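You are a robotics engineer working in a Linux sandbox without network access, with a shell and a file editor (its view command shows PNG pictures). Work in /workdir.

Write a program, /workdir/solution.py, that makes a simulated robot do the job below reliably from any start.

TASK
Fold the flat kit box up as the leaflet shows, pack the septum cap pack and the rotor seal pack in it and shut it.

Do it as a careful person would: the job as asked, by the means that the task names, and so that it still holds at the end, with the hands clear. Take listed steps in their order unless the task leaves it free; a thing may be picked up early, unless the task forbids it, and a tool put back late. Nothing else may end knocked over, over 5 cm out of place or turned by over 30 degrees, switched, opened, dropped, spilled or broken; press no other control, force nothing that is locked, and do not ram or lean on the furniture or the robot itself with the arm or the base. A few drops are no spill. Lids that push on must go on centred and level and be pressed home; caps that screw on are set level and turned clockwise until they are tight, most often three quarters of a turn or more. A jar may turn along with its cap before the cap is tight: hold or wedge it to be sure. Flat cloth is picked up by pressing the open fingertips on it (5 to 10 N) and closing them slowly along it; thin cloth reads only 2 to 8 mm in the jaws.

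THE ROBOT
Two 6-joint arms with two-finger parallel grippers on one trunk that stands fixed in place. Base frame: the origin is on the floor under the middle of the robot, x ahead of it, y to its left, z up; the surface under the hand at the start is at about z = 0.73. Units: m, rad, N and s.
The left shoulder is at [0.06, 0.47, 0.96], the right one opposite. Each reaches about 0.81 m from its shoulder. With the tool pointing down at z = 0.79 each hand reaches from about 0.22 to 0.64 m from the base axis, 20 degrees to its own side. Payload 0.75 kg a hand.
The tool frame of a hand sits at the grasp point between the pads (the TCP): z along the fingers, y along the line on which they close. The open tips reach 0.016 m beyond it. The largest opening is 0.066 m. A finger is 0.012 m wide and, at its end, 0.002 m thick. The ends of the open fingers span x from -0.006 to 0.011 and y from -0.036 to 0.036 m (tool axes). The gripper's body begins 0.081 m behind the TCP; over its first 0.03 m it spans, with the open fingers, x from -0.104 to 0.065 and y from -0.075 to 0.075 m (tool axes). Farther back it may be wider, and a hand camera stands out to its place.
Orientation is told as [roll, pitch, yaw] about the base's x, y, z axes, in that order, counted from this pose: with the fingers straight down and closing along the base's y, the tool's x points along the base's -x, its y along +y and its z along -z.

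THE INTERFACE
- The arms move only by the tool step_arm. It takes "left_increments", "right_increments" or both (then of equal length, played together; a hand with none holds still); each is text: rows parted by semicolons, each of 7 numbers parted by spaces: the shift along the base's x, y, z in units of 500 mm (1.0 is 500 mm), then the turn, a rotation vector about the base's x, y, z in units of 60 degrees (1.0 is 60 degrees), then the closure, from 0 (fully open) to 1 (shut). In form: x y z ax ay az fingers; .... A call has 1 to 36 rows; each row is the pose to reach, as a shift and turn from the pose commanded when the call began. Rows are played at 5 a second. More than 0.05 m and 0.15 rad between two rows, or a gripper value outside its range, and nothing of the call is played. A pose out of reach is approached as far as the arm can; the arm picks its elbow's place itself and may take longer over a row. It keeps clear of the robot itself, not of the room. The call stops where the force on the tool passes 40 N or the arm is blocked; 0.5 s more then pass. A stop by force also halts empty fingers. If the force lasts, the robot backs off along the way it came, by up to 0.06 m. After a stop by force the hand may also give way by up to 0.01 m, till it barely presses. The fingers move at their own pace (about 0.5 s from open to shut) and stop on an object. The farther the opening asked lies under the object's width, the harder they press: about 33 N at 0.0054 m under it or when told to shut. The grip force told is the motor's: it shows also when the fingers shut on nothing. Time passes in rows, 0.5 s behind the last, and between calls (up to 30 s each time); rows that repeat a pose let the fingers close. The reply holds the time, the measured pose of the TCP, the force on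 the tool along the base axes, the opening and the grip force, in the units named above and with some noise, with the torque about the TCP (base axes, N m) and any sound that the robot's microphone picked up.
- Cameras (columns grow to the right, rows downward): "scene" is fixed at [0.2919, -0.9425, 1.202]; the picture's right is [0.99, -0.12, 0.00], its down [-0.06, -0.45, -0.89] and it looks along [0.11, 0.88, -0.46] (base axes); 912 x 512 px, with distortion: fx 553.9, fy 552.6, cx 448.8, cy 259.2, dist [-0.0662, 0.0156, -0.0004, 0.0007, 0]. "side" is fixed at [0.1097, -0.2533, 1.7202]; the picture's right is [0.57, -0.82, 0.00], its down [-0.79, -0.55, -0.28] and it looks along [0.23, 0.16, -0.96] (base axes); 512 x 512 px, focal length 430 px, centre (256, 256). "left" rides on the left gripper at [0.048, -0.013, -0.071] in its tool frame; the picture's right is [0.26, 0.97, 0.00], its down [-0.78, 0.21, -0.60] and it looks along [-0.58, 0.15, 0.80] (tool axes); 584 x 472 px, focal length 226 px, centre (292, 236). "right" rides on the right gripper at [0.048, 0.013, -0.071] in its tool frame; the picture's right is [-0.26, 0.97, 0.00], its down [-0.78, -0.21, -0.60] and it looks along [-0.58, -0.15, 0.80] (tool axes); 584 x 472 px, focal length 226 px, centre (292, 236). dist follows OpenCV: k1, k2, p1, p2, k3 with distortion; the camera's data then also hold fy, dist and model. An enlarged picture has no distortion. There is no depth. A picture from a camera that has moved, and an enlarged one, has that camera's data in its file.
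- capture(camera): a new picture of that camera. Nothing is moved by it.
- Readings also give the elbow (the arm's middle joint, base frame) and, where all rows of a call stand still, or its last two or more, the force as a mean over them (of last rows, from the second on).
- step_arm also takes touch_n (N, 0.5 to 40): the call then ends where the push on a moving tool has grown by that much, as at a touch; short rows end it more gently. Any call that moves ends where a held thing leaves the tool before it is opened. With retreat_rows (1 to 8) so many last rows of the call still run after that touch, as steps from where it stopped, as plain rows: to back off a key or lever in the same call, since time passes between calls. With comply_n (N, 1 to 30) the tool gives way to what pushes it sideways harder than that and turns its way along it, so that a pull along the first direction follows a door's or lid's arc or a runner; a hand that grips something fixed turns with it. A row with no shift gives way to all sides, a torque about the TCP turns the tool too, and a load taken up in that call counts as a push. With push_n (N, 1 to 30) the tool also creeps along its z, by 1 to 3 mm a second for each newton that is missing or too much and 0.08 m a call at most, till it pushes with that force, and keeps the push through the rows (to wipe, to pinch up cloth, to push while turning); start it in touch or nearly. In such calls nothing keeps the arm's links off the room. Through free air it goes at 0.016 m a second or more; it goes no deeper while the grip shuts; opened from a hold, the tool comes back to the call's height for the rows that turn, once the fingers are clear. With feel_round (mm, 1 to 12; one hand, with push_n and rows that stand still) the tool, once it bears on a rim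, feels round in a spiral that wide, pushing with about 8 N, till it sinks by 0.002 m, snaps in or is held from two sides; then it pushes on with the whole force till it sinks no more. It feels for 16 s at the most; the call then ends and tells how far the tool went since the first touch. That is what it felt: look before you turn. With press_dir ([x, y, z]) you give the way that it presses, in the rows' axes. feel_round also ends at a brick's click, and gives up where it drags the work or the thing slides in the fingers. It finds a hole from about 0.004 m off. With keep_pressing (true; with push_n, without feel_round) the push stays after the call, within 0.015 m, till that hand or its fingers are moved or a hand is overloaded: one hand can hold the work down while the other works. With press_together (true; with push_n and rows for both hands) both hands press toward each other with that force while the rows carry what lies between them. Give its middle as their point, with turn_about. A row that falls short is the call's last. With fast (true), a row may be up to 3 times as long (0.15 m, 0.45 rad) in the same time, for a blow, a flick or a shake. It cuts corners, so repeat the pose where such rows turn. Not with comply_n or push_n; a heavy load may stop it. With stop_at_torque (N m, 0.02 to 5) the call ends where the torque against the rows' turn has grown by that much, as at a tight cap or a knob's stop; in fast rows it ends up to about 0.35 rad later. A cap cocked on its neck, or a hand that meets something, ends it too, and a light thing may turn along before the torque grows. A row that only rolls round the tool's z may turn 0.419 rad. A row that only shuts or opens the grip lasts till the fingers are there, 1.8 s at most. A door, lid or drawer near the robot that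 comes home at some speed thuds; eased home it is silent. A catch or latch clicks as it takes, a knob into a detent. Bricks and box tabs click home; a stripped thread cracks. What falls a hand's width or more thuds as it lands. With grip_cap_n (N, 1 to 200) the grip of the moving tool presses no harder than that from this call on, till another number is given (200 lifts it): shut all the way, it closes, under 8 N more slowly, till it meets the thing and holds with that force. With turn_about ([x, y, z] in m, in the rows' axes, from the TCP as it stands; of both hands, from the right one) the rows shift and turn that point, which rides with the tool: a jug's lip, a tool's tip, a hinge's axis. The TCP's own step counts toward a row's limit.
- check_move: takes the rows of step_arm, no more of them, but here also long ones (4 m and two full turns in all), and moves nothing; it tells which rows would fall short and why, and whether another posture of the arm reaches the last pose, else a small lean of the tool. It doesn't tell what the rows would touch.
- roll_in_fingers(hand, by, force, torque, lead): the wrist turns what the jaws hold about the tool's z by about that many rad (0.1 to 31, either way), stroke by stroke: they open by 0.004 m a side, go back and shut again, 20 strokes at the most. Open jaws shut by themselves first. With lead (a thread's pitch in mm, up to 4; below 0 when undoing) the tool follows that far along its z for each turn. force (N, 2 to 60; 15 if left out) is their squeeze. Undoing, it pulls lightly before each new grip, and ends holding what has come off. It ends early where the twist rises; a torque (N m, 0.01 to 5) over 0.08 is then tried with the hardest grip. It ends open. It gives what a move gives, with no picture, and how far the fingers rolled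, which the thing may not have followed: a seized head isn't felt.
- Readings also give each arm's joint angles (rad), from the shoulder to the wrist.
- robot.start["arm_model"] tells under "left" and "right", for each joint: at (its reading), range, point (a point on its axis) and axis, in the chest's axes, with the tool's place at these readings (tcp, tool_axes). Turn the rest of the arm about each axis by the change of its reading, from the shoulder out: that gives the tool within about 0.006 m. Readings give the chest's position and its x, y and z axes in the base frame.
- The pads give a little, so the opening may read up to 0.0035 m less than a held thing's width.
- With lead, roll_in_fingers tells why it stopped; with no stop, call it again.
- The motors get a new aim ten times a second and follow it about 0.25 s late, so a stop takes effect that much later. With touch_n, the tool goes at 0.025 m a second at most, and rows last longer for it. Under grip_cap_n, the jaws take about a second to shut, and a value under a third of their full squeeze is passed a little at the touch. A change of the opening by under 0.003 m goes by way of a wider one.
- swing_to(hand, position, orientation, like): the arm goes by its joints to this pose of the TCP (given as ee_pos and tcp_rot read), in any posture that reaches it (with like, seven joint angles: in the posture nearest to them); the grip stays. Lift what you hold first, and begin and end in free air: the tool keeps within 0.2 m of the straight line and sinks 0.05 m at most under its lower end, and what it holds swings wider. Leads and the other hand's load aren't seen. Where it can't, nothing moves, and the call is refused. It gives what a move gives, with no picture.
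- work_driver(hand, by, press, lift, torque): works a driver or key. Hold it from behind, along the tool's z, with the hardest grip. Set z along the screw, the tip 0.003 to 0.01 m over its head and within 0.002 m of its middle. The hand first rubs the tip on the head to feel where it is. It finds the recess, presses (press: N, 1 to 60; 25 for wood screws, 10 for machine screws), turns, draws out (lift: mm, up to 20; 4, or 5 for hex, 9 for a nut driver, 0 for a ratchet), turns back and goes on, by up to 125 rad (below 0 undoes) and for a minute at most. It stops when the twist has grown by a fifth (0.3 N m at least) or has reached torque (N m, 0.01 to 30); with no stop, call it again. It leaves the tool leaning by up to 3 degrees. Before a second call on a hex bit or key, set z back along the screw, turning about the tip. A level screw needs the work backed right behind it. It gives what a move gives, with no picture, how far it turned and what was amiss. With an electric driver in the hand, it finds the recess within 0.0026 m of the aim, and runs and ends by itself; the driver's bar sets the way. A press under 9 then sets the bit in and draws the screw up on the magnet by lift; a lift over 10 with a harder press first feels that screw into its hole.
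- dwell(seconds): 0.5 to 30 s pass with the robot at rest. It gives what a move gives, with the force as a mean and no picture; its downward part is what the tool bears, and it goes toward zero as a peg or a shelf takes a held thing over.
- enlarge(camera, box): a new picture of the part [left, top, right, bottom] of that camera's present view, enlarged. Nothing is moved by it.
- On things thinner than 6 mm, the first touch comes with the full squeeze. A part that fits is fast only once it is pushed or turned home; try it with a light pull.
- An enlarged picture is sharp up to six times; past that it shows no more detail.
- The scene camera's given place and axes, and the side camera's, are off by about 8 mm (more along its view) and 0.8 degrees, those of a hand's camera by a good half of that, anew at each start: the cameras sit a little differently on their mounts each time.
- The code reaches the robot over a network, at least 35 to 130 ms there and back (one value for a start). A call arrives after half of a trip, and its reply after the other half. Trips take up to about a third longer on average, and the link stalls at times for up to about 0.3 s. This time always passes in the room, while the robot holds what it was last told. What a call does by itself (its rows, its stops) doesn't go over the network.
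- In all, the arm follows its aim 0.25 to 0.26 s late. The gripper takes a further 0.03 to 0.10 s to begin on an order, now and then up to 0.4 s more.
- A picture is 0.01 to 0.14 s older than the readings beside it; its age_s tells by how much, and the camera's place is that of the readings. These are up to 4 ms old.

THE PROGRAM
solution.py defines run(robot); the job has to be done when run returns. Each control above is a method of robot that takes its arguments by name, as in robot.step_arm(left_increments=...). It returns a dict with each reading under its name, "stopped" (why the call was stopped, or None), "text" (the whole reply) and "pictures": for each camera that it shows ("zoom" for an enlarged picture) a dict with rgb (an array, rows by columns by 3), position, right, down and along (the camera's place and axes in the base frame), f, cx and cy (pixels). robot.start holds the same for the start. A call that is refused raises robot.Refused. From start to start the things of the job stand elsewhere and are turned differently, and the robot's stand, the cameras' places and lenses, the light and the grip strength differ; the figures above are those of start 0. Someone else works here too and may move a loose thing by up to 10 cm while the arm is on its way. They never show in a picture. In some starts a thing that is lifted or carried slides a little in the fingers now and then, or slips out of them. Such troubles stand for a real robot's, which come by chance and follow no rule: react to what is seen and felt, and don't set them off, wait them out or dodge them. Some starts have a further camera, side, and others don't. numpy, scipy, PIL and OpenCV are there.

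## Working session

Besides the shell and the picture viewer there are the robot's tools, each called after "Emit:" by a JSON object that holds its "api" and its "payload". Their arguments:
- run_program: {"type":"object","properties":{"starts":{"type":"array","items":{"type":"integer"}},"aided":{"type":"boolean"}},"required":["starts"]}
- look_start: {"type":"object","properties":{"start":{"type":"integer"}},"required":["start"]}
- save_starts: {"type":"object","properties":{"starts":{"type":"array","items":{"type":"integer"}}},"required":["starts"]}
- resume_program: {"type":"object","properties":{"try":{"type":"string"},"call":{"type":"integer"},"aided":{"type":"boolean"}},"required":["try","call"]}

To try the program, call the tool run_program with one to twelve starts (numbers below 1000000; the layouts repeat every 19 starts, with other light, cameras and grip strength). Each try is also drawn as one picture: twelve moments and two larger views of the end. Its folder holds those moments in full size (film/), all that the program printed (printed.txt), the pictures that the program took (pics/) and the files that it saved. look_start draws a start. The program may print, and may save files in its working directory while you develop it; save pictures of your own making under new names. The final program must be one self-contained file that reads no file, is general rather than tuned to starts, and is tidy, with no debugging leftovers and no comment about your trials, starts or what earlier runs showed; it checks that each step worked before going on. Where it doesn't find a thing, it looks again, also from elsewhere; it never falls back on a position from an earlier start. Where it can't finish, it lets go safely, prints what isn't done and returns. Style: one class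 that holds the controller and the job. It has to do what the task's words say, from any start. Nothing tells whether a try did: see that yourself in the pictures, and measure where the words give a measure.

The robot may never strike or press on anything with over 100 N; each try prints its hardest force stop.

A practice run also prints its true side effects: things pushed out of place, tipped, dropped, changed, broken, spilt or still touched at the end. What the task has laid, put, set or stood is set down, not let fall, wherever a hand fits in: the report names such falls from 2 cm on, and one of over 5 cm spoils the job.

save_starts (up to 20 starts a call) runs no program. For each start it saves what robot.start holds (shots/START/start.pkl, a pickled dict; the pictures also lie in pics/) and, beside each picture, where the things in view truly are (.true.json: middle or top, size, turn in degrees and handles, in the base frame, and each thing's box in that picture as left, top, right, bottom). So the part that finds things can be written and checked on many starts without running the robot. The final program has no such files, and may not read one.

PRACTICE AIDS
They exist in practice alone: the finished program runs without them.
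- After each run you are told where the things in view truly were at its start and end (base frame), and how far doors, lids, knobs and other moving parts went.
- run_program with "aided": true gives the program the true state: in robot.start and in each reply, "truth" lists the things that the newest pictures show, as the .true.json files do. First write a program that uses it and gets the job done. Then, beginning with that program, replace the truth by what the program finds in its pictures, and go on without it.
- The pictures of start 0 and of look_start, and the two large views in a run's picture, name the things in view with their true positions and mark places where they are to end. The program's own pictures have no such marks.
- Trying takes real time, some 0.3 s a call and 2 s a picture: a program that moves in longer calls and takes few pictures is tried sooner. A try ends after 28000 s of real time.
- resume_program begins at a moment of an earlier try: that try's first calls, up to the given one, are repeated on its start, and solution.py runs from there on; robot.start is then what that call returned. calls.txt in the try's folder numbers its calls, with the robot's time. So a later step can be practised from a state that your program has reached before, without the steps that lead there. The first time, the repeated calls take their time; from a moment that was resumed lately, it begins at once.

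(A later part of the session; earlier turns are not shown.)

```bash
cd /workdir; awk '/top=6 in=34/{f=1} f' runs/053_start6/trace.txt | head -60 | cut -c1-220; echo; head -40 runs/053_start12/trace.txt | tail -22 | cut -c1-220
```

```text
276 fold_front/turn_over l at[ 0 140 73] e[3 0 1] dR[-0.1 -0.2 0.1] F7 w65.6/66.0 g0 box[1 0 -1] front=1 top=6 in=34
277 l at[ 1 205 116] e[1 -1 -1] dR[0.  0.4 -0.4] F12 w65.6/66.0 g0 box[1 0 -1] 
# 281 t=510 front: top=6 in=34 [341. -29.   0.]
282 fold_front/travel l at[-48 176 25] e[1 -3 0] dR[0.1 0.1 -0.2] F4 w0.0/0.0 g26 box[0 0 -1] 
283 fold_front l at[-48 54 45] e[5 4 -2] dR[0.2 -0.5 0.6] F13 w50.0/49.9 g1 box[0 -1 12] tilt10 front=30 top=4 in=44 back=10 ns=86
284 fold_front/insist l at[-48 54 45] e[6 2 -1] dR[-0.1 -0.5 0.6] F11 w50.1/49.9 g2 box[0 -1 12] tilt10 
285 fold_front/insist l at[-48 54 45] e[6 2 0] dR[0.1 -0.3 0.5] F11 w50.4/49.9 g2 box[0 -2 12] tilt10 
286 fold_front l at[-48 55 36] e[0 0 3] dR[0.  0.4 -0.1] F12 w39.3/38.8 g1 box[0 -2 16] tilt13 front=38 top=7 in=55 back=13
287 fold_front/insist l at[-48 55 36] e[0 0 2] dR[0.1 0.2 -0.2] F9 w39.4/38.8 g1 box[0 -2 15] tilt13 
288 fold_front l at[-48 59 29] e[2 1 0] dR[0.1 0. 1. ] F6 w27.5/27.2 g2 box[-1 -1 12] tilt10 front=54 in=52 back=10 ffe=83 ns=82 nfe=82
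289 fold_front l at[-48 65 25] e[4 7 -3] dR[0.3 0.6 2.4] F6 w17.8/16.3 g7 box[-4 1 5] tilt4 front=63 top=4 in=40 back=4 ffe=84 nfe=84
290 fold_front/insist l at[-48 65 25] e[3 6 -2] dR[0.4 0.4 1.7] F9 w17.7/16.3 g6 box[-4 1 5] tilt4 
291 fold_front/insist l at[-48 65 25] e[3 5 -3] dR[0.4 0.3 1.1] F15 w17.7/16.3 g6 box[-4 1 5] tilt4 front=66 in=38
292 fold_front l at[-48 68 24] e[3 3 0] dR[0.8 0.1 -1. ] F22 w7.4/4.0 g18 box[-4 1 2] tilt2 front=84 top=-5 in=27 back=2 ffe=88 ns=81 nfe=88
293 fold_front/insist l at[-48 68 24] e[4 3 0] dR[0.7 0. -0.5] F21 w7.2/4.0 g18 box[-4 1 2] tilt2 
294 fold_front/insist l at[-48 68 24] e[3 2 -2] dR[0.4 0. -0.1] F12 w6.3/4.0 g16 box[-4 1 2] tilt2 front=89 top=-8 in=22
295 fold_front l at[-48 68 24] e[3 1 -1] dR[-0. -0.1 0.5] F11 w6.3/0.0 g9 box[-4 1 1] tilt2 front=90 in=19 nfe=90
#    TEXT 296 left hand out of reach, approached as far as the arm can: row 2 (row 2: the arm would meet the robot's body; short by 0.004 m and 
296 fold_front l at[-46 68 21] e[0 0 0] dR[0. 0. 0.] F14 w6.8/6.8 g9 box[-5 1 1] tilt1 ffe=90
#    FAIL out of reach fold_front
#    TEXT 298 stopped in row 3 (left hand): the held thing left the tool; the commanded pose is now the measured one
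305 l at[ 1 205 116] e[1 -2 0] dR[-0.5 -0.4 0.3] F7 w66.2/66.0 g0 r at[ -1 -115 116] e[-1 0 1] dR[0. -0.2 0.1] F9 w65.8/66.0 g0 box[51 91 5] tilt3 front=40 top=1 in=35 lid=3 fs=82 ffe=81 fbe=78 ns=71 nfe=65 nbe=77
# 309 t=551 front: front=40 top=1 lid=3 fs=82 fbe=78 ns=71 nfe=65 nbe=77 [391.  61. -22.]
310 lead_box/stand_aside l at[-35 218 116] e[0 -1 0] dR[-0.2 -0.  0.1] F10 w66.2/66.0 g0 box[0 1 5] tilt3 
311 lead_box/travel r at[87 -15 34] e[-2 -2 0] dR[-0.3 0.1 0.1] F5 w43.8/44.0 g0 box[0 1 5] tilt3 
312 bring_box/lead_box r at[81 -15 28] e[3 0 -1] dR[-0.  0.2 -0.3] F28 w2.1/0.0 g33 box[2 3 5] tilt3 fs=89 ffe=86
313 bring_box/lead_box r at[66 -86 31] e[3 -1 -3] dR[0. -0.1 -0.1] F20 w2.1/0.0 g33 box[-14 -101  7] tilt3 back=1
314 lead_box/insist r at[66 -86 31] e[2 0 0] dR[0.2 -0.2 -0. ] F13 w2.1/0.0 g33 box[-14 -100  8] tilt4 
315 lead_box/insist r at[66 -86 31] e[0 -1 -1] dR[-0.2 0.2 0.1] F13 w2.1/0.0 g32 box[-17 -101  8] tilt3 
316 bring_box/lead_box r at[66 -86 28] e[-2 -1 1] dR[-0.3 0.5 0.1] F6 w2.1/0.0 g33 box[-19 -102  7] tilt3 
317 bring_box/lead_box r at[66 -86 88] e[0 1 1] dR[-0.3 0. -0.3] F6 w29.6/30.0 g0 box[-19 -102  0] fs=88 ffe=84
318 fold_front/bring_box l at[ 0 205 116] e[-4 1 -4] dR[0.5 0.2 0. ] F11 w66.2/66.0 g0 r at[ 0 -115 116] e[-2 2 1] dR[-0.3 0.4 -0.1] F13 w65.8/66.0 g0 box[-3 2 0] 
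# 322 t=567 front: fs=88 ffe=84 [335. -26.   0.]
323 hold/travel r at[ 0 -100  16] e[1 7 4] dR[0.7 -0.1 0.3] F9 w65.8/66.0 g0 box[0 0 0] 
324 fold_front/hold r at[ 0 -100  7] e[4 1 0] dR[-0.5 -0.3 -0.8] F35 w66.0/66.0 g1 box[0 0 -1] 
325 fold_front/travel l at[-48 137 75] e[-1 3 -2] dR[0.4 0.1 0.1] F5 w0.0/0.0 g24 box[0 0 -1] 
326 fold_front l at[-48 54 45] e[5 0 2] dR[-0.1 -0.8 0.1] F19 w50.5/49.9 g3 box[0 1 -1] front=92 top=8 in=71 ffe=114 ns=76 nfe=99
327 fold_front/insist l at[-48 54 45] e[5 0 2] dR[-0.2 -0.6 0.5] F16 w51.0/49.9 g3 box[0 1 -1] ffe=119
328 fold_front/insist l at[-48 54 45] e[5 0 1] dR[-0.3 -0.1 0.6] F11 w51.0/49.9 g3 box[0 1 -1] ffe=113
329 fold_front l at[-48 55 36] e[5 -2 12] dR[-0.7 0.9 1.6] F25 w42.1/38.8 g11 box[0 1 -1] in=82 ffe=116 ns=78
330 fold_front/insist l at[-43 54 45] e[0 0 0] dR[0. 0. 0.] F3 w55.7/55.7 g0 box[0 1 -1] in=80 ffe=101 nfe=95
#    FAIL row 1 (left hand):  40 N (th fold_front/insist
339 l at[ 0 205 116] e[2 -1 2] dR[-0.6 -0.6 -0.1] F5 w66.0/66.0 g0 r at[ 0 -115 116] e[1 0 -1] dR[0.3 -0. -0.1] F10 w65.7/66.0 g0 box[0 1 0] front=52 top=1 in=45 fs=84 ffe=82 nfe=80
# 343 t=601 front: front=52 in=45 fs=84 ns=79 nfe=80 [335. -25.  -0.]
344 hold/travel r at[ 0 -100  16] e[0 0 0] dR[-0.2 -0.3 0.1] F8 w65.7/66.0 g0 box[0 0 0] 
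345 fold_front/hold r at[ 0 -100  7] e[3 0 0] dR[-0.3 -0.4 -0.8] F34 w66.1/66.0 g1 box[2 0 -1] 
346 fold_front/travel l at[-48 115 83] e[-1 2 -3] dR[0.5 0.3 0.1] F5 w0.0/0.0 g26 box[2 1 -1] 
347 fold_front l at[-48 54 45] e[4 1 1] dR[0.1 -0.8 -0.1] F17 w50.5/49.9 g2 box[2 1 -1] front=92 top=7 in=75 ffe=99 nfe=96
348 fold_front/insist l at[-48 54 45] e[4 2 0] dR[0.3 -0.1 0.5] F17 w50.7/49.9 g2 box[2 1 -1] ffe=104 nfe=99
349 fold_front/insist l at[-48 54 45] e[5 0 0] dR[-0.1 -0.1 0.6] F13 w50.9/49.9 g5 box[2 1 -1] in=73 ffe=115 nfe=105
#    TEXT 350 stopped in row 6 (left hand): the held thing left the tool; the commanded pose is now the measured one
350 fold_front l at[-42 54 45] e[0 0 0] dR[0. 0. 0.] F2 w42.0/42.0 g11 box[2 0 -1] top=9 in=84 ffe=112 ns=80
351 fold_front l at[-48 59 29] e[6 -5 18] dR[-1.8 -0.1 1. ] F26 w36.6/27.2 g29 box[3 0 -1] top=2 in=96 ffe=105 nfe=102
352 fold_front/insist l at[-41 55 46] e[0 0 0] dR[0. 0. 0.] F1 w49.6/49.6 g0 box[3 0 -1] top=8 in=88 ffe=97 ns=82 nfe=97
#    FAIL row 1 (left hand):  40 N (th fold_front/insist
361 l at[ 0 205 116] e[2 1 0] dR[-0.3 -0.2 0.2] F8 w64.5/64.6 g0 r at[ 0 -115 116] e[1 -1 -1] dR[0.1 -0.2 0.2] F10 w65.9/66.0 g0 box[3 -1 0] front=53 top=1 in=50 fs=82 ffe=81 nfe=81
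# 365 t=636 front: in=50 fs=82 ffe=81 ns=82 [338. -26.  -1.]
366 hold/travel r at[ 0 -100  16] e[1 0 -1] dR[-0.2 -0.2 -0.1] F8 w65.9/66.0 g0 box[0 0 0] 
367 fold_front/hold r at[ 0 -100  7] e[2 0 1] dR[-0.6 -0.4 -0.8] F32 w66.0/66.0 g1 box[0 0 -1] 
368 fold_front/travel l at[-48 111 82] e[0 1 -2] dR[0.5 0.1 -0.1] F6 w0.0/0.0 g23 box[0 1 -1] 

36 l at[-15 439 220] e[-2 0 -3] dR[0.6 0.6 0.1] F11 w66.3/66.3 g0 box[0 0 -1] 
# left 8 [83  9 29 30 12 43  5 -8 -9 -3  4  0 66  4  7  3  8]
37 l at[ 7 155 116] e[0 0 0] dR[-0.2 -0.2 0.1] F11 w66.3/66.3 g0 r at[ -7 -115 116] e[-2 0 -1] dR[-0.1 -0.1 -0. ] F7 w66.1/66.1 g0 box[0 0 -1] 
# 41 t=79 survey:  [ 377. -137.    4.]
42 carry/travel l at[-42 322 12] e[3 0 6] dR[-0.6 -0.3 0.3] F26 w65.3/66.3 g0 box[0 0 -1] 
43 put_aside/carry l at[-38 320 18] e[0 0 0] dR[0. 0. 0.] F2 w65.3/65.3 g0 box[0 0 -1] 
#    FAIL row 2 (left hand):  44 N (th <lambda>/put_aside/carry
52 l at[ 7 155 116] e[-2 -2 2] dR[-0.3 -0.1 -0.1] F15 w65.7/66.0 g0 r at[ -7 -115 116] e[0 0 1] dR[-0.  0.1 0.2] F10 w66.1/66.0 g0 box[0 0 -1] 
# 56 t=98 move the septum cap pack:  [ 377. -137.    4.]
57 carry/travel l at[-40 320 12] e[1 -1 6] dR[-0.2 -0.6 -0.3] F22 w64.9/66.0 g0 box[0 0 -1] 
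58 put_aside/carry l at[-32 312 17] e[0 0 0] dR[0. 0. 0.] F4 w56.2/56.2 g0 box[0 0 -1] 
#    FAIL row 2 (left hand):  40 N (th <lambda>/put_aside/carry
67 l at[ 7 155 116] e[-2 0 0] dR[-0.2 -0.1 -0. ] F11 w66.0/66.0 g0 r at[ -7 -115 116] e[0 0 0] dR[0.1 -0.1 0.1] F8 w66.1/66.0 g0 box[0 0 -1] 
# 71 t=119 move the septum cap pack:  [ 377. -137.    4.]
72 carry/travel l at[-28 312 12] e[2 0 5] dR[-0.4 -0.7 0. ] F21 w65.8/66.0 g0 box[0 0 -1] 
73 put_aside/carry l at[-18 304 17] e[0 0 0] dR[0. 0. 0.] F4 w57.2/57.2 g0 box[0 0 -1] 
#    FAIL row 2 (left hand):  40 N (th <lambda>/put_aside/carry
82 l at[ 7 155 116] e[-2 0 0] dR[0.1 -0.1 0. ] F13 w66.0/66.0 g0 r at[ -7 -115 116] e[1 1 1] dR[0.3 -0.6 0.2] F7 w66.1/66.0 g0 box[0 0 -1] 
# 86 t=139 move the septum cap pack:  [ 377. -137.    4.]
87 carry/travel l at[-19 305 12] e[0 2 5] dR[-0.1 0. -0. ] F21 w65.4/66.0 g0 box[0 0 -1] 
88 put_aside/carry l at[-19 305  6] e[18 -10 10] dR[-2.2 -2.4 0.6] F22 w33.3/0.0 g13 box[0 0 -1] 
89 put_aside/carry l at[-19 305 66] e[-2 -2 -5] dR[0.1 0.4 -0.4] F7 w66.1/66.0 g0 box[0 0 -1] 
```

```bash
cd /workdir; grep -h "crease" runs/053_start3/trace.txt | cut -c1-170 | sed 's/fold_side.//' | tail -32; echo; grep -h "crease" runs/053_start1/trace.txt | cut -c1-170 | sed 's/fold_side.//' | head -50; grep -h "^right\|^left" runs/053*/log.txt
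```

```text
67 crease r at[100 -32  2] e[1 2 -1] dR[0.3 -0.2 0.2] F31 w66.1/66.0 g0 box[0 0 -1] 
68 crease r at[98 -32  2] e[1 1 -1] dR[0.3 -0.2 0.1] F17 w63.1/0.0 g5 box[0 0 -1] 
69 crease r at[92 -32 20] e[-7 0 -6] dR[-0.  0.8 -0.3] F9 w38.4/0.0 g0 box[1 -1 -1] fs=6
70 crease r at[92 -32 50] e[-1 -2 -1] dR[-0.1 0.5 -0.2] F10 w65.6/66.0 g0 box[-3 -3 -1] 
102 crease/travel r at[-100 -32  9] e[-1 0 -2] dR[-0.  0.2 -0.1] F4 w66.0/66.0 g0 box[0 0 0] 
103 crease r at[-100 -32  2] e[1 0 0] dR[0.4 0. -0.3] F23 w65.5/66.0 g0 box[0 0 -1] 
104 crease r at[-98 -32  2] e[-1 0 0] dR[-0.1 0.1 -0.1] F24 w61.6/0.0 g6 box[-2 1 -1] 
105 crease r at[-91 -32 20] e[ 8 -2 -10] dR[0.6 -0.7 -0.9] F14 w23.4/0.0 g0 box[-7 -1 -1] 
106 crease r at[-91 -32 50] e[3 -1 0] dR[0.2 -0.2 -0.5] F18 w66.2/66.0 g0 box[-9 -1 -1] 
113 crease/travel r at[-100 -32  8] e[1 -2 0] dR[0.2 -0.4 -0. ] F4 w66.2/66.0 g0 box[0 0 -1] 
114 crease r at[-100 -32  1] e[-1 -3 1] dR[-0.4 0.5 0.7] F31 w66.1/66.0 g0 box[0 0 -1] 
115 crease r at[-98 -32  1] e[-3 -2 1] dR[-0.7 0.6 0.7] F35 w62.9/0.0 g5 box[-3 1 -1] 
116 crease r at[-94 -32 20] e[ 9 -2 -10] dR[0.5 -0.4 -0.8] F17 w20.6/0.0 g0 box[-8 1 -1] 
117 crease r at[-94 -32 50] e[2 0 -1] dR[0.4 0.4 0. ] F16 w65.8/66.0 g0 box[-11  2  0] 
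136 crease/travel r at[-100 -32  8] e[-1 0 1] dR[0.2 -0.4 0. ] F4 w65.8/66.0 g0 box[0 0 -1] 
137 crease r at[-100 -32  1] e[-4 -2 1] dR[-0.5 0.6 0.8] F32 w65.7/66.0 g0 box[0 0 -1] 
138 crease r at[-98 -32  1] e[-8 -2 1] dR[-1.2 1.1 0.8] F36 w59.9/0.0 g7 box[-2 0 -1] 
139 crease r at[-98 -32 20] e[ 9 -2 -11] dR[0.6 -0.4 -0.7] F12 w16.3/0.0 g0 box[-8 0 -1] 
140 crease r at[-98 -32 50] e[0 -2 -2] dR[0.2 0.4 0.2] F17 w65.7/66.0 g0 box[-8 0 0] 
147 crease/travel r at[-100 -32  8] e[1 0 -2] dR[0. 0.1 0. ] F5 w65.7/66.0 g0 box[0 0 0] 
148 crease r at[-100 -32  1] e[0 -2 2] dR[-0.3 0.4 0.3] F31 w65.2/66.0 g0 box[0 0 0] 
149 crease r at[-98 -32  1] e[-8 0 1] dR[-0.8 1.1 1. ] F35 w53.6/0.0 g5 box[-3 1 -1] 
150 crease r at[-98 -32 20] e[ 9 -2 -11] dR[0.5 -0.9 -1. ] F8 w12.6/0.0 g0 box[-9 0 -1] 
151 crease r at[-98 -32 50] e[1 0 3] dR[-0.1 0.3 -0. ] F16 w65.8/66.0 g0 box[-11  0 -1] 
171 crease/travel r at[-100 -32  8] e[-2 -2 0] dR[-0.1 0.2 0.1] F4 w65.8/66.0 g0 box[0 0 0] 
172 crease r at[-100 -32  1] e[-3 -3 3] dR[-0.6 0.3 1.7] F38 w66.1/66.0 g0 box[0 0 0] 
173 crease r at[-105 -35  3] e[0 0 0] dR[0. 0. 0.] F8 w60.4/60.4 g1 box[0 0 0] 
#    FAIL row 2 (right hand):  40 N (t crease
188 crease/travel r at[-100 -32  8] e[-3 -2 0] dR[-0.3 -0.  0.1] F4 w66.0/66.0 g0 box[0 0 0] 
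189 crease r at[-100 -32  1] e[-3 -2 2] dR[-0.5 0.5 1.1] F35 w66.0/66.0 g0 box[0 0 0] 
190 crease r at[-109 -34  2] e[0 0 0] dR[0. 0. 0.] F2 w55.7/55.7 g0 box[0 0 0] 
#    FAIL row 4 (right hand):  40 N (t crease

75 crease/travel r at[100 -32  9] e[-1 1 -1] dR[0.1 -0.1 0.1] F5 w65.8/66.0 g0 box[0 1 0] 
76 crease r at[100 -32  2] e[-1 -1 -2] dR[-0.1 0.2 -0. ] F29 w65.2/66.0 g0 box[0 1 -1] 
77 crease r at[98 -32  2] e[1 -1 -2] dR[0.3 -0.3 -0. ] F16 w64.2/0.0 g7 box[1 0 -1] 
78 crease r at[91 -32 20] e[-9 -3 -10] dR[-0.5 1.4 -0.3] F3 w26.9/0.0 g0 box[3 -1 -1] 
79 crease r at[91 -32 50] e[-3 -5 -5] dR[-0.9 0.7 -0.5] F7 w66.0/66.0 g0 box[-3 -2 0] 
98 crease/travel r at[100 -32  8] e[-2 1 0] dR[0.4 0.1 0.4] F5 w65.8/66.0 g0 box[0 0 0] 
99 crease r at[99 -31  0] e[0 0 0] dR[0. 0. 0.] F6 w65.3/65.3 g0 box[-1 0 0] 
#    FAIL row 5 (right hand):  40 N (t crease
114 crease/travel r at[100 -32  8] e[-1 -1 -1] dR[-0.2 -0.  0.2] F4 w65.9/66.0 g0 box[0 0 0] 
115 crease r at[100 -32  1] e[-1 -2 -2] dR[-0.4 -0. -0.5] F30 w64.4/66.0 g0 box[0 0 0] 
116 crease r at[98 -32  1] e[2 -1 -1] dR[0.1 -0.6 -0.6] F15 w62.7/0.0 g9 box[0 0 -1] 
117 crease r at[92 -32 20] e[-8 -5 -9] dR[-0.3 1.3 -0.3] F5 w32.1/0.0 g0 box[2 -1 -1] fs=5
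118 crease r at[92 -32 50] e[-3 -5 -4] dR[-0.5 0.5 -0.2] F10 w65.7/66.0 g0 box[-4 -2 0] 
151 crease/travel r at[-100 -32  9] e[-3 -6 -2] dR[0.2 -0.2 0.8] F5 w65.8/66.0 g0 box[0 0 -1] 
152 crease r at[-100 -32  2] e[-2 -3 -1] dR[-0.5 0.4 -0.2] F22 w65.9/66.0 g0 box[0 0 -1] 
153 crease r at[-98 -32  2] e[0 -2 -1] dR[-0.7 0.6 -0.2] F27 w58.4/0.0 g8 box[0 0 -1] 
154 crease r at[-91 -32 20] e[ 9 -2 -12] dR[0.3 -0.5 -1. ] F9 w17.9/0.0 g0 box[-5 0 -1] 
155 crease r at[-91 -32 50] e[2 1 1] dR[0.4 0.3 -0.1] F18 w66.0/66.0 g0 box[-7 0 -1] 
162 crease/travel r at[-100 -32  8] e[-1 2 0] dR[0.2 0.3 0.2] F4 w66.0/66.0 g0 box[0 0 -1] 
163 crease r at[-100 -32  1] e[0 -1 -1] dR[0.1 0.3 -0.5] F23 w65.6/66.0 g0 box[0 0 -1] 
164 crease r at[-98 -32  1] e[-3 0 -1] dR[-0.4 0.4 -0.4] F23 w62.2/0.0 g5 box[-3 0 -1] 
165 crease r at[-94 -32 20] e[ 8 -1 -10] dR[0.3 -1. -0.7] F11 w29.0/0.0 g0 box[-5 0 -1] 
166 crease r at[-94 -32 50] e[4 -2 1] dR[-0. -0.2 -0.3] F15 w65.9/66.0 g0 box[-8 -1 -1] 
186 crease/travel r at[-100 -32  8] e[-4 -4 -2] dR[-0.1 0.2 1. ] F5 w65.9/66.0 g0 box[0 0 0] 
187 crease r at[-100 -32  1] e[-4 -5 -1] dR[-0.7 0.7 0.3] F29 w65.8/66.0 g0 box[0 0 0] 
188 crease r at[-98 -32  1] e[-7 -4 -1] dR[-1.2 1.  0.4] F33 w62.2/0.0 g6 box[-2 1 -1] 
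189 crease r at[-98 -32 20] e[ 8 -4 -12] dR[0. -0.6 -0.7] F12 w20.8/0.0 g0 box[-8 0 -1] 
190 crease r at[-98 -32 50] e[1 -2 -1] dR[-0.3 0.3 -0.2] F17 w65.6/66.0 g0 box[-10  1  0] 
208 crease/travel r at[-100 -32  8] e[-1 1 -1] dR[0. -0.  0.1] F4 w65.8/66.0 g0 box[0 0 0] 
209 crease r at[-100 -32  1] e[1 -1 0] dR[0.  0.1 -0.2] F25 w65.3/66.0 g0 box[0 0 0] 
210 crease r at[-98 -32  1] e[-9 -1 -1] dR[-0.8 0.8 0.3] F27 w50.3/0.0 g6 box[-4 0 -1] 
211 crease r at[-100 -32  20] e[0 1 -2] dR[0.3 -0.7 0.1] F31 w47.8/0.0 g7 box[-4 1 -1] ns=48
212 crease r at[-100 -32  50] e[1 -3 1] dR[-0.3 0. -0.2] F17 w65.9/66.0 g0 box[1 2 -1] ns=20
293 crease/travel l at[ 0 144  9] e[-4 0 -1] dR[0.2 0.5 -0.5] F4 w65.7/66.0 g0 box[0 1 -1] 
294 fold_front/crease l at[ 0 144  2] e[-2 1 1] dR[0.2 0.3 0. ] F25 w65.6/66.0 g0 box[0 1 -1] 
295 fold_front/crease l at[ 0 142  2] e[-2 0 1] dR[0.3 0.5 0.1] F23 w60.6/0.0 g9 box[0 1 -1] 
296 fold_front/crease l at[-1 136 22] e[0 0 0] dR[0. 0. 0.] F11 w58.7/58.7 g0 box[0 1 -1] in=10
#    FAIL row 11 (left hand):  40 N (t fold_front/crease
right 8 [ 0 -2  2  9 -7 16 -5 -2  0 -8  3  0  1 -2 -3  8  3]
left 8 [ 12   1  -1 -48  21   7   4  -2 -11  -3  -4   0   2  -3   3   5   2]
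right 8 [-19   5  -1  45 -47  -7  -7  -4   5   3   2   0  -9  -2   0   4   2]
left 8 [ -3  -8  -1  -2  42  22  -5   8   3 -10   5  -1   7  -1   1  -1   9]
right 8 [-12  -7   8  36  37 -20  -6  -1   2  -9   3   0   9  -1   0   6   7]
left 8 [83  9 29 30 12 43  5 -8 -9 -3  4  0 66  4  7  3  8]
right 8 [  0  -1   5 -12  -6 -52   0   4   0   8   7  -2  -1   1   0   1  -1]
left 8 [ 21   3   2 -45 -82  44  -4   6  10  -1   7  -2 -14   1   0   2  -3]
right 8 [-22   2   6  68   0  -8  -1  -1   0   2  -5   0   3  -4   1   8  -1]
left 8 [-2 -4  4 -3  1 41  1 -2 -2 -7  1 -1  1  0  3  0  4]
right 8 [-15  -5  12  46 -24 -41  -1  -2   4  -7   4  -1  -3  -1   0   5  -1]
left 8 [-2 -1  0  8 20  6 -3  4  0  4  7 -1  5  0  3  2  4]
right 8 [  6  -1   8 -31 -32  23   2   5   3  -7  -1   0  -4   2   1   2   1]
left 8 [-8  1  7 31  9  0 -1 -2 -5  0  5  0  6  2  3 -3  2]
```

```bash
cd /workdir; cat > dev/crstat.py <<'E'
import glob,re,sys
rows=[]
for f in sorted(sum([glob.glob(f'runs/{r}_start*/trace.txt') for r in sys.argv[1:]],[])):
    L=open(f).read().split('\n')
    for i,l in enumerate(L):
        if 'crease/travel' in l:
            B=[x for x in L[i+1:i+6] if 'crease' in x and not x.startswith('#')][:4]
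            g=lambda x,p:re.search(p,x)[1]
            at=g(l,r'at\[(.*?)\]').split(); k={(100,-32):'fs',(-100,-32):'ns'}.get((int(at[0]),int(at[1])),' '.join(at[:2]))
            s=f"{k:9s} {f.split('/')[1].replace('_start','.'):7s}"
            for x in B[:3]: s+=f" e[{g(x,r' e.(.*?)\]'):9s}] F{g(x,r' F(\d+)'):2s} w{g(x,r' w([\d.]+)'):4s} g{g(x,r' g(\d+)'):2s} b[{g(x,r'box.(.*?)\]'):8s}]|"
            s+=' '+' ; '.join(x.split(']')[-1].strip() for x in B[2:])
            rows.append(re.sub(' +',' ',s))
print('\n'.join(sorted(rows)))
E
python dev/crstat.py 050 051 052 053 | cut -c1-190
```

```text
-89 -200 051.10 e[-1 0 -1 ] F22 w61.1 g0 b[0 0 0 ]| e[-1 -1 -2 ] F24 w56.4 g9 b[-1 0 0 ]| e[0 -1 -2 ] F32 w51.6 g6 b[1 1 0 ]| nw=46 ; nw=18
-89 -200 051.2 e[-1 -1 0 ] F24 w61.2 g0 b[0 0 0 ]| e[-1 -1 0 ] F21 w56.9 g8 b[0 0 0 ]| e[-1 -2 -1 ] F30 w51.6 g8 b[0 0 0 ]| nw=46 ; nw=19
-89 -200 051.3 e[-1 0 0 ] F25 w61.0 g0 b[0 0 0 ]| e[-1 -1 0 ] F24 w56.3 g9 b[-1 0 0 ]| e[0 0 0 ] F32 w51.5 g5 b[-1 0 0 ]| nw=47 ; nw=19
-89 -200 051.3 e[1 -1 0 ] F23 w61.2 g1 b[0 0 0 ]| e[0 -1 0 ] F23 w57.6 g7 b[0 0 0 ]| e[6 -1 -7 ] F13 w23.8 g0 b[-2 0 0 ]| ; 
-89 -200 051.6 e[0 -2 1 ] F28 w60.8 g0 b[0 0 0 ]| e[0 -2 1 ] F33 w57.2 g8 b[0 0 0 ]| e[0 0 0 ] F8 w56.1 g0 b[1 1 0 ]| nw=16
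0 -265 051.10 e[-2 -1 -2 ] F25 w60.6 g0 b[0 0 -1 ]| e[-2 -1 -2 ] F25 w55.7 g9 b[0 0 -1 ]| e[-1 -1 -3 ] F35 w51.6 g6 b[0 0 0 ]| flap=45 ; flap=18
0 -265 051.2 e[0 -1 -1 ] F19 w61.0 g0 b[0 0 -1 ]| e[0 -1 -1 ] F23 w58.1 g7 b[0 0 0 ]| e[1 0 -1 ] F32 w53.6 g7 b[0 0 0 ]| flap=46 ; flap=18
0 -265 051.3 e[-3 -1 -1 ] F27 w60.5 g0 b[0 1 0 ]| e[-2 -1 0 ] F31 w55.8 g9 b[0 1 0 ]| e[-3 -1 -1 ] F38 w50.8 g6 b[0 1 0 ]| flap=46 ; flap=18
0 -265 051.6 e[0 1 0 ] F28 w60.9 g0 b[0 0 0 ]| e[-1 -1 0 ] F24 w58.3 g9 b[0 0 0 ]| e[0 0 0 ] F34 w53.6 g9 b[0 0 0 ]| flap=46 ; flap=18
0 144 050.16 e[-3 1 0 ] F18 w66.0 g1 b[0 0 -1 ]| e[-3 1 0 ] F17 w59.5 g9 b[0 0 -1 ]| e[-3 -4 -5 ] F12 w39.8 g0 b[0 0 -1 ]| in=7 ; top=2
0 144 050.4 e[-1 3 0 ] F27 w65.8 g0 b[0 0 -1 ]| e[-1 1 1 ] F25 w58.0 g8 b[0 0 -1 ]| e[-1 0 -1 ] F36 w54.3 g8 b[0 0 -1 ]| top=13 in=34 ; top=2 in=10
0 144 050.4 e[0 -1 0 ] F20 w65.5 g0 b[0 0 -1 ]| e[-2 0 -1 ] F17 w61.9 g9 b[0 0 -1 ]| e[0 -7 -6 ] F16 w37.2 g0 b[0 0 -1 ]| ; 
0 144 050.7 e[0 1 -1 ] F18 w65.7 g0 b[0 0 -1 ]| e[0 -1 0 ] F15 w59.5 g8 b[0 0 -1 ]| e[1 1 -1 ] F31 w55.6 g8 b[0 0 -1 ]| top=17 in=28 ; top=3 in=8
0 144 051.10 e[-2 1 1 ] F22 w65.9 g0 b[0 0 -1 ]| e[-3 0 0 ] F21 w59.4 g6 b[0 0 -1 ]| e[-2 -1 0 ] F36 w55.7 g5 b[0 0 -1 ]| top=18 in=26 ; top=2 in=7
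0 144 051.2 e[0 0 0 ] F19 w66.1 g0 b[0 0 -1 ]| e[0 1 -1 ] F18 w60.9 g8 b[0 0 -1 ]| e[ 0 -9 -11] F10 w17.3 g0 b[1 0 -1 ]| in=5 nfe=75 ; nfe=72
0 144 051.3 e[-2 2 1 ] F25 w66.1 g1 b[0 0 -1 ]| e[-2 1 1 ] F26 w58.0 g9 b[0 0 -1 ]| e[0 0 0 ] F14 w56.2 g0 b[0 0 -1 ]| in=10
0 144 051.6 e[-2 1 0 ] F23 w65.9 g0 b[0 1 -1 ]| e[-2 1 0 ] F23 w59.6 g6 b[0 1 -1 ]| e[-1 0 -1 ] F39 w55.9 g5 b[0 1 -1 ]| top=15 in=30 ; top=2 in=9
0 144 053.1 e[-2 1 1 ] F25 w65.6 g0 b[0 1 -1 ]| e[-2 0 1 ] F23 w60.6 g9 b[0 1 -1 ]| e[0 0 0 ] F11 w58.7 g0 b[0 1 -1 ]| in=10
0 144 053.10 e[-2 2 0 ] F28 w65.6 g0 b[0 0 -1 ]| e[-2 1 1 ] F27 w59.2 g9 b[0 0 -1 ]| e[0 0 0 ] F6 w57.4 g0 b[1 0 -1 ]| in=12
0 144 053.2 e[-2 1 0 ] F29 w64.8 g0 b[0 0 -1 ]| e[-3 1 0 ] F29 w59.2 g8 b[0 0 -1 ]| e[0 0 0 ] F1 w56.7 g0 b[1 0 0 ]| in=8
0 144 053.5 e[-1 -1 1 ] F19 w64.7 g0 b[1 0 -1 ]| e[-1 0 0 ] F18 w59.1 g9 b[1 0 -1 ]| e[-1 1 0 ] F39 w55.5 g8 b[1 0 -1 ]| top=17 in=29 ; top=4 in=8
0 144 053.6 e[0 -2 1 ] F27 w65.5 g0 b[0 0 -1 ]| e[-1 -1 0 ] F21 w62.4 g6 b[0 0 -1 ]| e[0 1 0 ] F30 w58.0 g8 b[0 0 -1 ]| top=16 in=31 ; top=2 in=10
89 -200 051.10 e[-2 -2 -3 ] F32 w60.6 g0 b[0 0 0 ]| e[0 -1 -2 ] F15 w60.2 g9 b[0 0 0 ]| e[-9 -4 -11] F3 w2.7 g0 b[3 -2 0 ]| fw=4 ; 
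89 -200 051.10 e[2 0 -2 ] F28 w61.8 g2 b[0 0 0 ]| e[1 -1 -2 ] F16 w57.1 g9 b[0 0 0 ]| e[-1 -1 -2 ] F11 w50.6 g4 b[1 -1 0 ]| fw=50 ; fw=21
89 -200 051.2 e[0 0 -1 ] F29 w62.6 g3 b[1 1 0 ]| e[0 0 -1 ] F15 w58.8 g8 b[1 1 0 ]| e[-6 -2 -5 ] F7 w35.8 g0 b[1 0 0 ]| fw=14 ; 
89 -200 051.3 e[-1 -1 -1 ] F31 w62.5 g2 b[0 1 0 ]| e[1 -1 -1 ] F12 w61.2 g6 b[0 1 0 ]| e[-8 -2 -7 ] F8 w30.4 g0 b[3 -1 0 ]| ; 
89 -200 051.3 e[0 1 -1 ] F28 w60.3 g0 b[0 0 0 ]| e[2 1 -1 ] F12 w58.4 g9 b[1 0 0 ]| e[-10 -1 -8] F6 w20.1 g0 b[3 -2 0 ]| fw=5 ; 
89 -200 051.3 e[1 1 0 ] F27 w59.7 g0 b[0 0 0 ]| e[4 1 0 ] F17 w56.9 g6 b[1 -1 0 ]| e[-2 -3 -3 ] F8 w40.1 g0 b[-2 -1 0 ]| fw=27 ; fw=21
89 -200 051.6 e[1 -1 0 ] F31 w59.7 g0 b[0 0 0 ]| e[3 -1 0 ] F17 w57.1 g6 b[2 0 0 ]| e[-9 -2 -8 ] F3 w12.9 g0 b[5 -1 0 ]| ; 
89 -200 051.6 e[1 1 2 ] F34 w59.7 g0 b[1 2 0 ]| e[8 0 1 ] F11 w42.4 g2 b[-1 1 0 ]| e[-5 -2 -13] F12 w0.0 g26 b[-2 -1 0 ]| ; 
89 -200 051.6 e[2 1 0 ] F29 w59.5 g0 b[1 0 0 ]| e[3 0 0 ] F15 w56.5 g9 b[2 0 0 ]| e[-8 -2 -6 ] F7 w24.5 g0 b[5 -3 0 ]| fw=6 ; 
fs 050.16 e[0 0 -1 ] F26 w66.3 g0 b[0 0 -1 ]| e[0 0 -1 ] F22 w61.3 g9 b[0 0 -1 ]| e[-11 -4 -9] F9 w27.2 g0 b[1 -2 -1 ]| ; 
fs 050.16 e[0 1 -1 ] F31 w63.7 g0 b[0 0 -1 ]| e[3 1 0 ] F16 w60.0 g9 b[4 0 -1 ]| e[-4 -5 -9 ] F5 w29.7 g0 b[-4 -3 -1]| fs=16 ; 
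fs 050.16 e[1 3 -1 ] F23 w66.1 g2 b[0 0 -1 ]| e[1 3 0 ] F15 w60.9 g9 b[1 0 -1 ]| e[-8 -3 -9 ] F5 w28.3 g0 b[2 -3 -1 ]| fs=3 ; 
fs 050.4 e[0 -2 -1 ] F27 w65.9 g0 b[0 0 -1 ]| e[1 -1 -1 ] F15 w62.3 g8 b[1 1 -1 ]| e[-8 -1 -6 ] F8 w35.4 g0 b[2 1 -1 ]| fs=14 ; 
fs 050.7 e[0 1 1 ] F29 w66.2 g1 b[0 0 -1 ]| e[1 0 0 ] F17 w63.6 g9 b[1 1 -1 ]| e[-3 -2 -3 ] F9 w45.7 g0 b[-1 -1 -1]| fs=17 ; 
fs 051.10 e[0 1 -2 ] F29 w65.8 g2 b[0 0 -1 ]| e[1 2 -2 ] F19 w63.1 g6 b[0 0 -1 ]| e[-8 0 -7 ] F8 w37.6 g0 b[0 -1 -1 ]| fs=3 ; 
fs 051.10 e[1 0 -2 ] F25 w65.8 g0 b[0 1 -1 ]| e[1 -1 -3 ] F14 w61.7 g9 b[1 1 -1 ]| e[-3 -4 -5 ] F8 w45.0 g0 b[-8 -2 -1]| fs=19 ; 
fs 051.2 e[-1 -1 -1 ] F33 w64.3 g0 b[0 0 -1 ]| e[2 -1 0 ] F14 w61.9 g8 b[1 0 -1 ]| e[-3 -2 -5 ] F7 w41.5 g0 b[1 -1 -1 ]| fs=17 ; 
fs 051.3 e[-1 0 -2 ] F29 w66.1 g1 b[1 0 -1 ]| e[1 0 -1 ] F19 w64.5 g5 b[2 1 -1 ]| e[-8 -1 -6 ] F10 w41.1 g0 b[2 0 -1 ]| fs=7 ; 
fs 051.6 e[0 -1 0 ] F31 w64.2 g0 b[0 0 -1 ]| e[1 -1 0 ] F17 w62.2 g9 b[1 0 -1 ]| e[-1 -2 -2 ] F13 w49.3 g0 b[0 -1 -1 ]| fs=17 ; 
fs 051.6 e[1 1 1 ] F27 w66.2 g0 b[0 1 -1 ]| e[1 1 0 ] F17 w63.0 g6 b[1 1 -1 ]| e[-9 -3 -7 ] F11 w32.5 g0 b[3 -1 -1 ]| ; 
fs 052.11 e[0 1 -2 ] F24 w66.0 g0 b[0 0 -1 ]| e[1 1 -1 ] F15 w60.9 g8 b[0 0 -1 ]| e[-7 -1 -7 ] F5 w35.7 g0 b[2 -1 -1 ]| fs=8 ; 
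fs 052.13 e[-1 -2 -2 ] F31 w64.8 g0 b[1 0 -1 ]| e[2 -2 -2 ] F16 w63.8 g6 b[1 0 -1 ]| e[-5 -2 -9 ] F10 w33.8 g0 b[5 1 -1 ]| ; 
fs 052.13 e[-1 0 -1 ] F35 w64.3 g0 b[0 0 -1 ]| e[1 0 -2 ] F16 w63.0 g6 b[1 0 -1 ]| e[-5 -1 -6 ] F7 w43.0 g0 b[2 -1 -1 ]| fs=8 ; 
fs 052.14 e[3 1 -1 ] F25 w66.1 g0 b[1 1 -1 ]| e[2 1 -1 ] F15 w59.9 g8 b[1 1 -1 ]| e[-7 -1 -5 ] F14 w39.2 g0 b[3 0 -1 ]| fs=10 ; 
fs 052.15 e[0 0 -1 ] F29 w64.2 g0 b[0 0 -1 ]| e[1 0 0 ] F17 w61.6 g7 b[0 0 -1 ]| e[-8 -1 -7 ] F10 w36.0 g0 b[2 -1 -1 ]| fs=9 ; 
fs 052.15 e[1 0 -1 ] F30 w65.9 g1 b[1 0 -1 ]| e[1 1 0 ] F14 w62.1 g6 b[1 0 -1 ]| e[-10 -1 -10] F6 w23.4 g0 b[4 0 -1 ]| ; 
fs 052.8 e[0 1 -1 ] F24 w66.0 g1 b[0 0 -1 ]| e[1 1 -1 ] F18 w61.5 g7 b[0 0 -1 ]| e[-8 -1 -6 ] F8 w38.2 g0 b[0 -1 -1 ]| fs=14 ; 
fs 053.1 e[-1 -1 -2 ] F29 w65.2 g0 b[0 1 -1 ]| e[1 -1 -2 ] F16 w64.2 g7 b[1 0 -1 ]| e[-9 -3 -10] F3 w26.9 g0 b[3 -1 -1 ]| ; 
fs 053.1 e[-1 -2 -2 ] F30 w64.4 g0 b[0 0 0 ]| e[2 -1 -1 ] F15 w62.7 g9 b[0 0 -1 ]| e[-8 -5 -9 ] F5 w32.1 g0 b[2 -1 -1 ]| fs=5 ; 
fs 053.1 e[0 0 0 ] F6 w65.3 g0 b[-1 0 0 ]| 
fs 053.10 e[-1 -2 -2 ] F38 w64.8 g0 b[0 0 -1 ]| e[0 -1 -2 ] F18 w64.3 g8 b[0 0 -1 ]| e[-6 -2 -7 ] F7 w40.8 g0 b[2 -1 -1 ]| fs=5 ; 
fs 053.10 e[1 0 -2 ] F23 w66.2 g0 b[0 0 -1 ]| e[2 0 -1 ] F17 w60.8 g8 b[1 0 -1 ]| e[-4 -2 -5 ] F10 w44.8 g0 b[-7 -1 -1]| fs=20 ; 
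fs 053.2 e[-1 -1 -1 ] F34 w64.9 g0 b[0 0 -1 ]| e[2 -2 0 ] F19 w62.8 g8 b[2 0 -1 ]| e[-2 -1 -3 ] F15 w48.1 g0 b[1 0 -1 ]| fs=17 ; 
fs 053.3 e[1 2 -1 ] F31 w66.1 g0 b[0 0 -1 ]| e[1 1 -1 ] F17 w63.1 g5 b[0 0 -1 ]| e[-7 0 -6 ] F9 w38.4 g0 b[1 -1 -1 ]| fs=6 ; 
fs 053.5 e[0 0 0 ] F38 w65.9 g0 b[0 0 -1 ]| e[0 0 0 ] F15 w62.4 g9 b[1 0 -1 ]| e[-7 0 -6 ] F8 w36.6 g0 b[2 -1 -1 ]| fs=6 ; 
fs 053.6 e[-1 3 3 ] F37 w64.6 g0 b[2 2 0 ]| e[7 1 3 ] F17 w42.6 g1 b[-3 0 0 ]| e[-3 -3 -3 ] F7 w66.0 g0 b[-3 -2 0 ]| 
fs 053.6 e[1 0 1 ] F28 w66.0 g0 b[0 1 -1 ]| e[0 1 0 ] F12 w61.4 g10 b[0 1 -1 ]| e[-6 -1 -6 ] F7 w33.2 g0 b[3 -2 -1 ]| ; 
fs 053.6 e[1 1 0 ] F27 w66.0 g0 b[0 1 -1 ]| e[1 1 1 ] F15 w62.3 g9 b[0 1 -1 ]| e[-8 0 -7 ] F7 w33.2 g0 b[3 0 -1 ]| fs=5 ; 
ns 050.16 e[0 -3 0 ] F21 w65.9 g0 b[0 0 -1 ]| e[-1 -3 -1 ] F22 w61.3 g10 b[0 0 -1 ]| e[-2 1 -2 ] F19 w50.8 g0 b[1 1 -1 ]| ns=32 ; ns=19
ns 050.4 e[0 1 0 ] F19 w65.5 g0 b[0 0 -1 ]| e[-1 1 0 ] F17 w62.0 g9 b[-1 0 -1 ]| e[-1 1 -1 ] F27 w57.3 g8 b[-1 0 -1 ]| ns=46 ; ns=18
ns 050.7 e[-1 1 1 ] F26 w65.8 g0 b[1 0 -1 ]| e[0 0 1 ] F29 w59.1 g8 b[1 0 -1 ]| e[-1 1 -1 ] F36 w54.8 g8 b[1 0 -1 ]| ns=46 ; ns=18
ns 051.10 e[0 -1 -1 ] F24 w66.0 g0 b[0 0 -1 ]| e[0 0 -1 ] F26 w61.2 g9 b[0 0 -1 ]| e[0 1 -2 ] F33 w56.7 g6 b[1 1 -1 ]| ns=46 ; ns=18
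ns 051.2 e[0 -3 0 ] F26 w65.4 g0 b[1 1 -1 ]| e[-1 -3 0 ] F25 w60.7 g8 b[0 1 -1 ]| e[1 -1 0 ] F36 w56.3 g7 b[1 2 -1 ]| ns=46 ; ns=18
ns 051.3 e[-2 -2 0 ] F27 w66.1 g0 b[1 1 -1 ]| e[0 -2 0 ] F28 w58.3 g7 b[1 1 -1 ]| e[7 -2 -8 ] F17 w32.5 g0 b[-1 2 -1 ]| ns=12 ; 
ns 051.6 e[0 0 1 ] F31 w65.8 g0 b[1 1 -1 ]| e[0 0 1 ] F31 w60.2 g9 b[0 1 -1 ]| e[1 2 0 ] F37 w55.7 g6 b[2 2 -1 ]| ns=46 ; ns=18
ns 052.11 e[-2 1 -1 ] F20 w66.0 g0 b[0 0 -1 ]| e[-1 1 -1 ] F21 w61.0 g8 b[0 0 -1 ]| e[0 2 -1 ] F31 w56.5 g8 b[0 0 -1 ]| ns=46 ; ns=18
ns 052.13 e[-1 -2 -2 ] F27 w65.8 g0 b[0 0 -1 ]| e[-4 -1 -2 ] F31 w61.0 g6 b[-2 0 -1 ]| e[1 0 -3 ] F35 w55.0 g8 b[-2 1 -1 ]| ns=44 ; ns=17
ns 052.13 e[-2 -3 -2 ] F23 w65.7 g1 b[0 0 -1 ]| e[0 -3 -2 ] F23 w59.4 g8 b[0 0 -1 ]| e[ 6 -3 -10] F14 w27.0 g0 b[-4 1 -1 ]| ; 
ns 052.14 e[1 0 1 ] F27 w65.9 g0 b[0 0 -1 ]| e[-3 0 0 ] F29 w62.4 g5 b[-2 0 -1 ]| e[0 1 0 ] F35 w57.5 g6 b[-2 0 -1 ]| ns=46 ; ns=18
ns 052.15 e[-2 -2 0 ] F25 w65.9 g0 b[1 1 -1 ]| e[-1 -2 0 ] F26 w58.6 g7 b[1 1 -1 ]| e[1 0 -1 ] F33 w54.5 g7 b[2 2 -1 ]| ns=46 ; ns=18
ns 052.8 e[-1 -3 -1 ] F28 w66.1 g0 b[0 1 -1 ]| e[0 -3 -1 ] F27 w60.0 g7 b[0 1 -1 ]| e[ 8 -2 -10] F16 w23.9 g0 b[-3 2 -1 ]| ; 
ns 052.8 e[-2 0 -1 ] F22 w65.9 g0 b[0 0 -1 ]| e[-1 0 -1 ] F23 w60.5 g6 b[0 0 -1 ]| e[0 0 -1 ] F28 w55.7 g7 b[0 0 -1 ]| ns=47 ; ns=19
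ns 053.1 e[-2 -3 -1 ] F22 w65.9 g0 b[0 0 -1 ]| e[0 -2 -1 ] F27 w58.4 g8 b[0 0 -1 ]| e[ 9 -2 -12] F9 w17.9 g0 b[-5 0 -1 ]| ; 
ns 053.1 e[-4 -5 -1 ] F29 w65.8 g0 b[0 0 0 ]| e[-7 -4 -1 ] F33 w62.2 g6 b[-2 1 -1 ]| e[ 8 -4 -12] F12 w20.8 g0 b[-8 0 -1 ]| ; 
ns 053.1 e[0 -1 -1 ] F23 w65.6 g0 b[0 0 -1 ]| e[-3 0 -1 ] F23 w62.2 g5 b[-3 0 -1 ]| e[ 8 -1 -10] F11 w29.0 g0 b[-5 0 -1 ]| ; 
ns 053.1 e[1 -1 0 ] F25 w65.3 g0 b[0 0 0 ]| e[-9 -1 -1 ] F27 w50.3 g6 b[-4 0 -1 ]| e[0 1 -2 ] F31 w47.8 g7 b[-4 1 -1 ]| ns=48 ; ns=20
ns 053.10 e[-1 -1 -1 ] F23 w65.7 g0 b[1 0 -1 ]| e[-1 -1 -1 ] F25 w59.9 g9 b[0 0 -1 ]| e[-1 0 -1 ] F33 w55.8 g6 b[1 0 -1 ]| ns=46 ; ns=18
ns 053.2 e[-2 -2 0 ] F33 w65.8 g0 b[0 0 -1 ]| e[-1 -3 0 ] F33 w60.1 g8 b[1 0 -1 ]| e[1 0 0 ] F35 w55.6 g8 b[2 1 -1 ]| ns=46 ; ns=18
ns 053.3 e[-1 -3 1 ] F31 w66.1 g0 b[0 0 -1 ]| e[-3 -2 1 ] F35 w62.9 g5 b[-3 1 -1 ]| e[ 9 -2 -10] F17 w20.6 g0 b[-8 1 -1 ]| ; 
ns 053.3 e[-3 -2 2 ] F35 w66.0 g0 b[0 0 0 ]| e[0 0 0 ] F2 w55.7 g0 b[0 0 0 ]| 
ns 053.3 e[-3 -3 3 ] F38 w66.1 g0 b[0 0 0 ]| e[0 0 0 ] F8 w60.4 g1 b[0 0 0 ]| 
ns 053.3 e[-4 -2 1 ] F32 w65.7 g0 b[0 0 -1 ]| e[-8 -2 1 ] F36 w59.9 g7 b[-2 0 -1 ]| e[ 9 -2 -11] F12 w16.3 g0 b[-8 0 -1 ]| ; 
ns 053.3 e[0 -2 2 ] F31 w65.2 g0 b[0 0 0 ]| e[-8 0 1 ] F35 w53.6 g5 b[-3 1 -1 ]| e[ 9 -2 -11] F8 w12.6 g0 b[-9 0 -1 ]| ; 
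ns 053.3 e[1 0 0 ] F23 w65.5 g0 b[0 0 -1 ]| e[-1 0 0 ] F24 w61.6 g6 b[-2 1 -1 ]| e[ 8 -2 -10] F14 w23.4 g0 b[-7 -1 -1]| ; 
ns 053.5 e[1 -1 0 ] F30 w65.5 g0 b[0 0 -1 ]| e[0 0 0 ] F29 w62.5 g9 b[-1 0 -1 ]| e[-1 1 0 ] F37 w58.2 g6 b[-1 0 -1 ]| ns=46 ; ns=18
ns 053.6 e[0 -1 1 ] F28 w65.6 g0 b[0 0 -1 ]| e[0 0 1 ] F30 w61.8 g5 b[-1 0 -1 ]| e[0 1 0 ] F34 w57.2 g6 b[0 1 -1 ]| ns=46 ; ns=18
```

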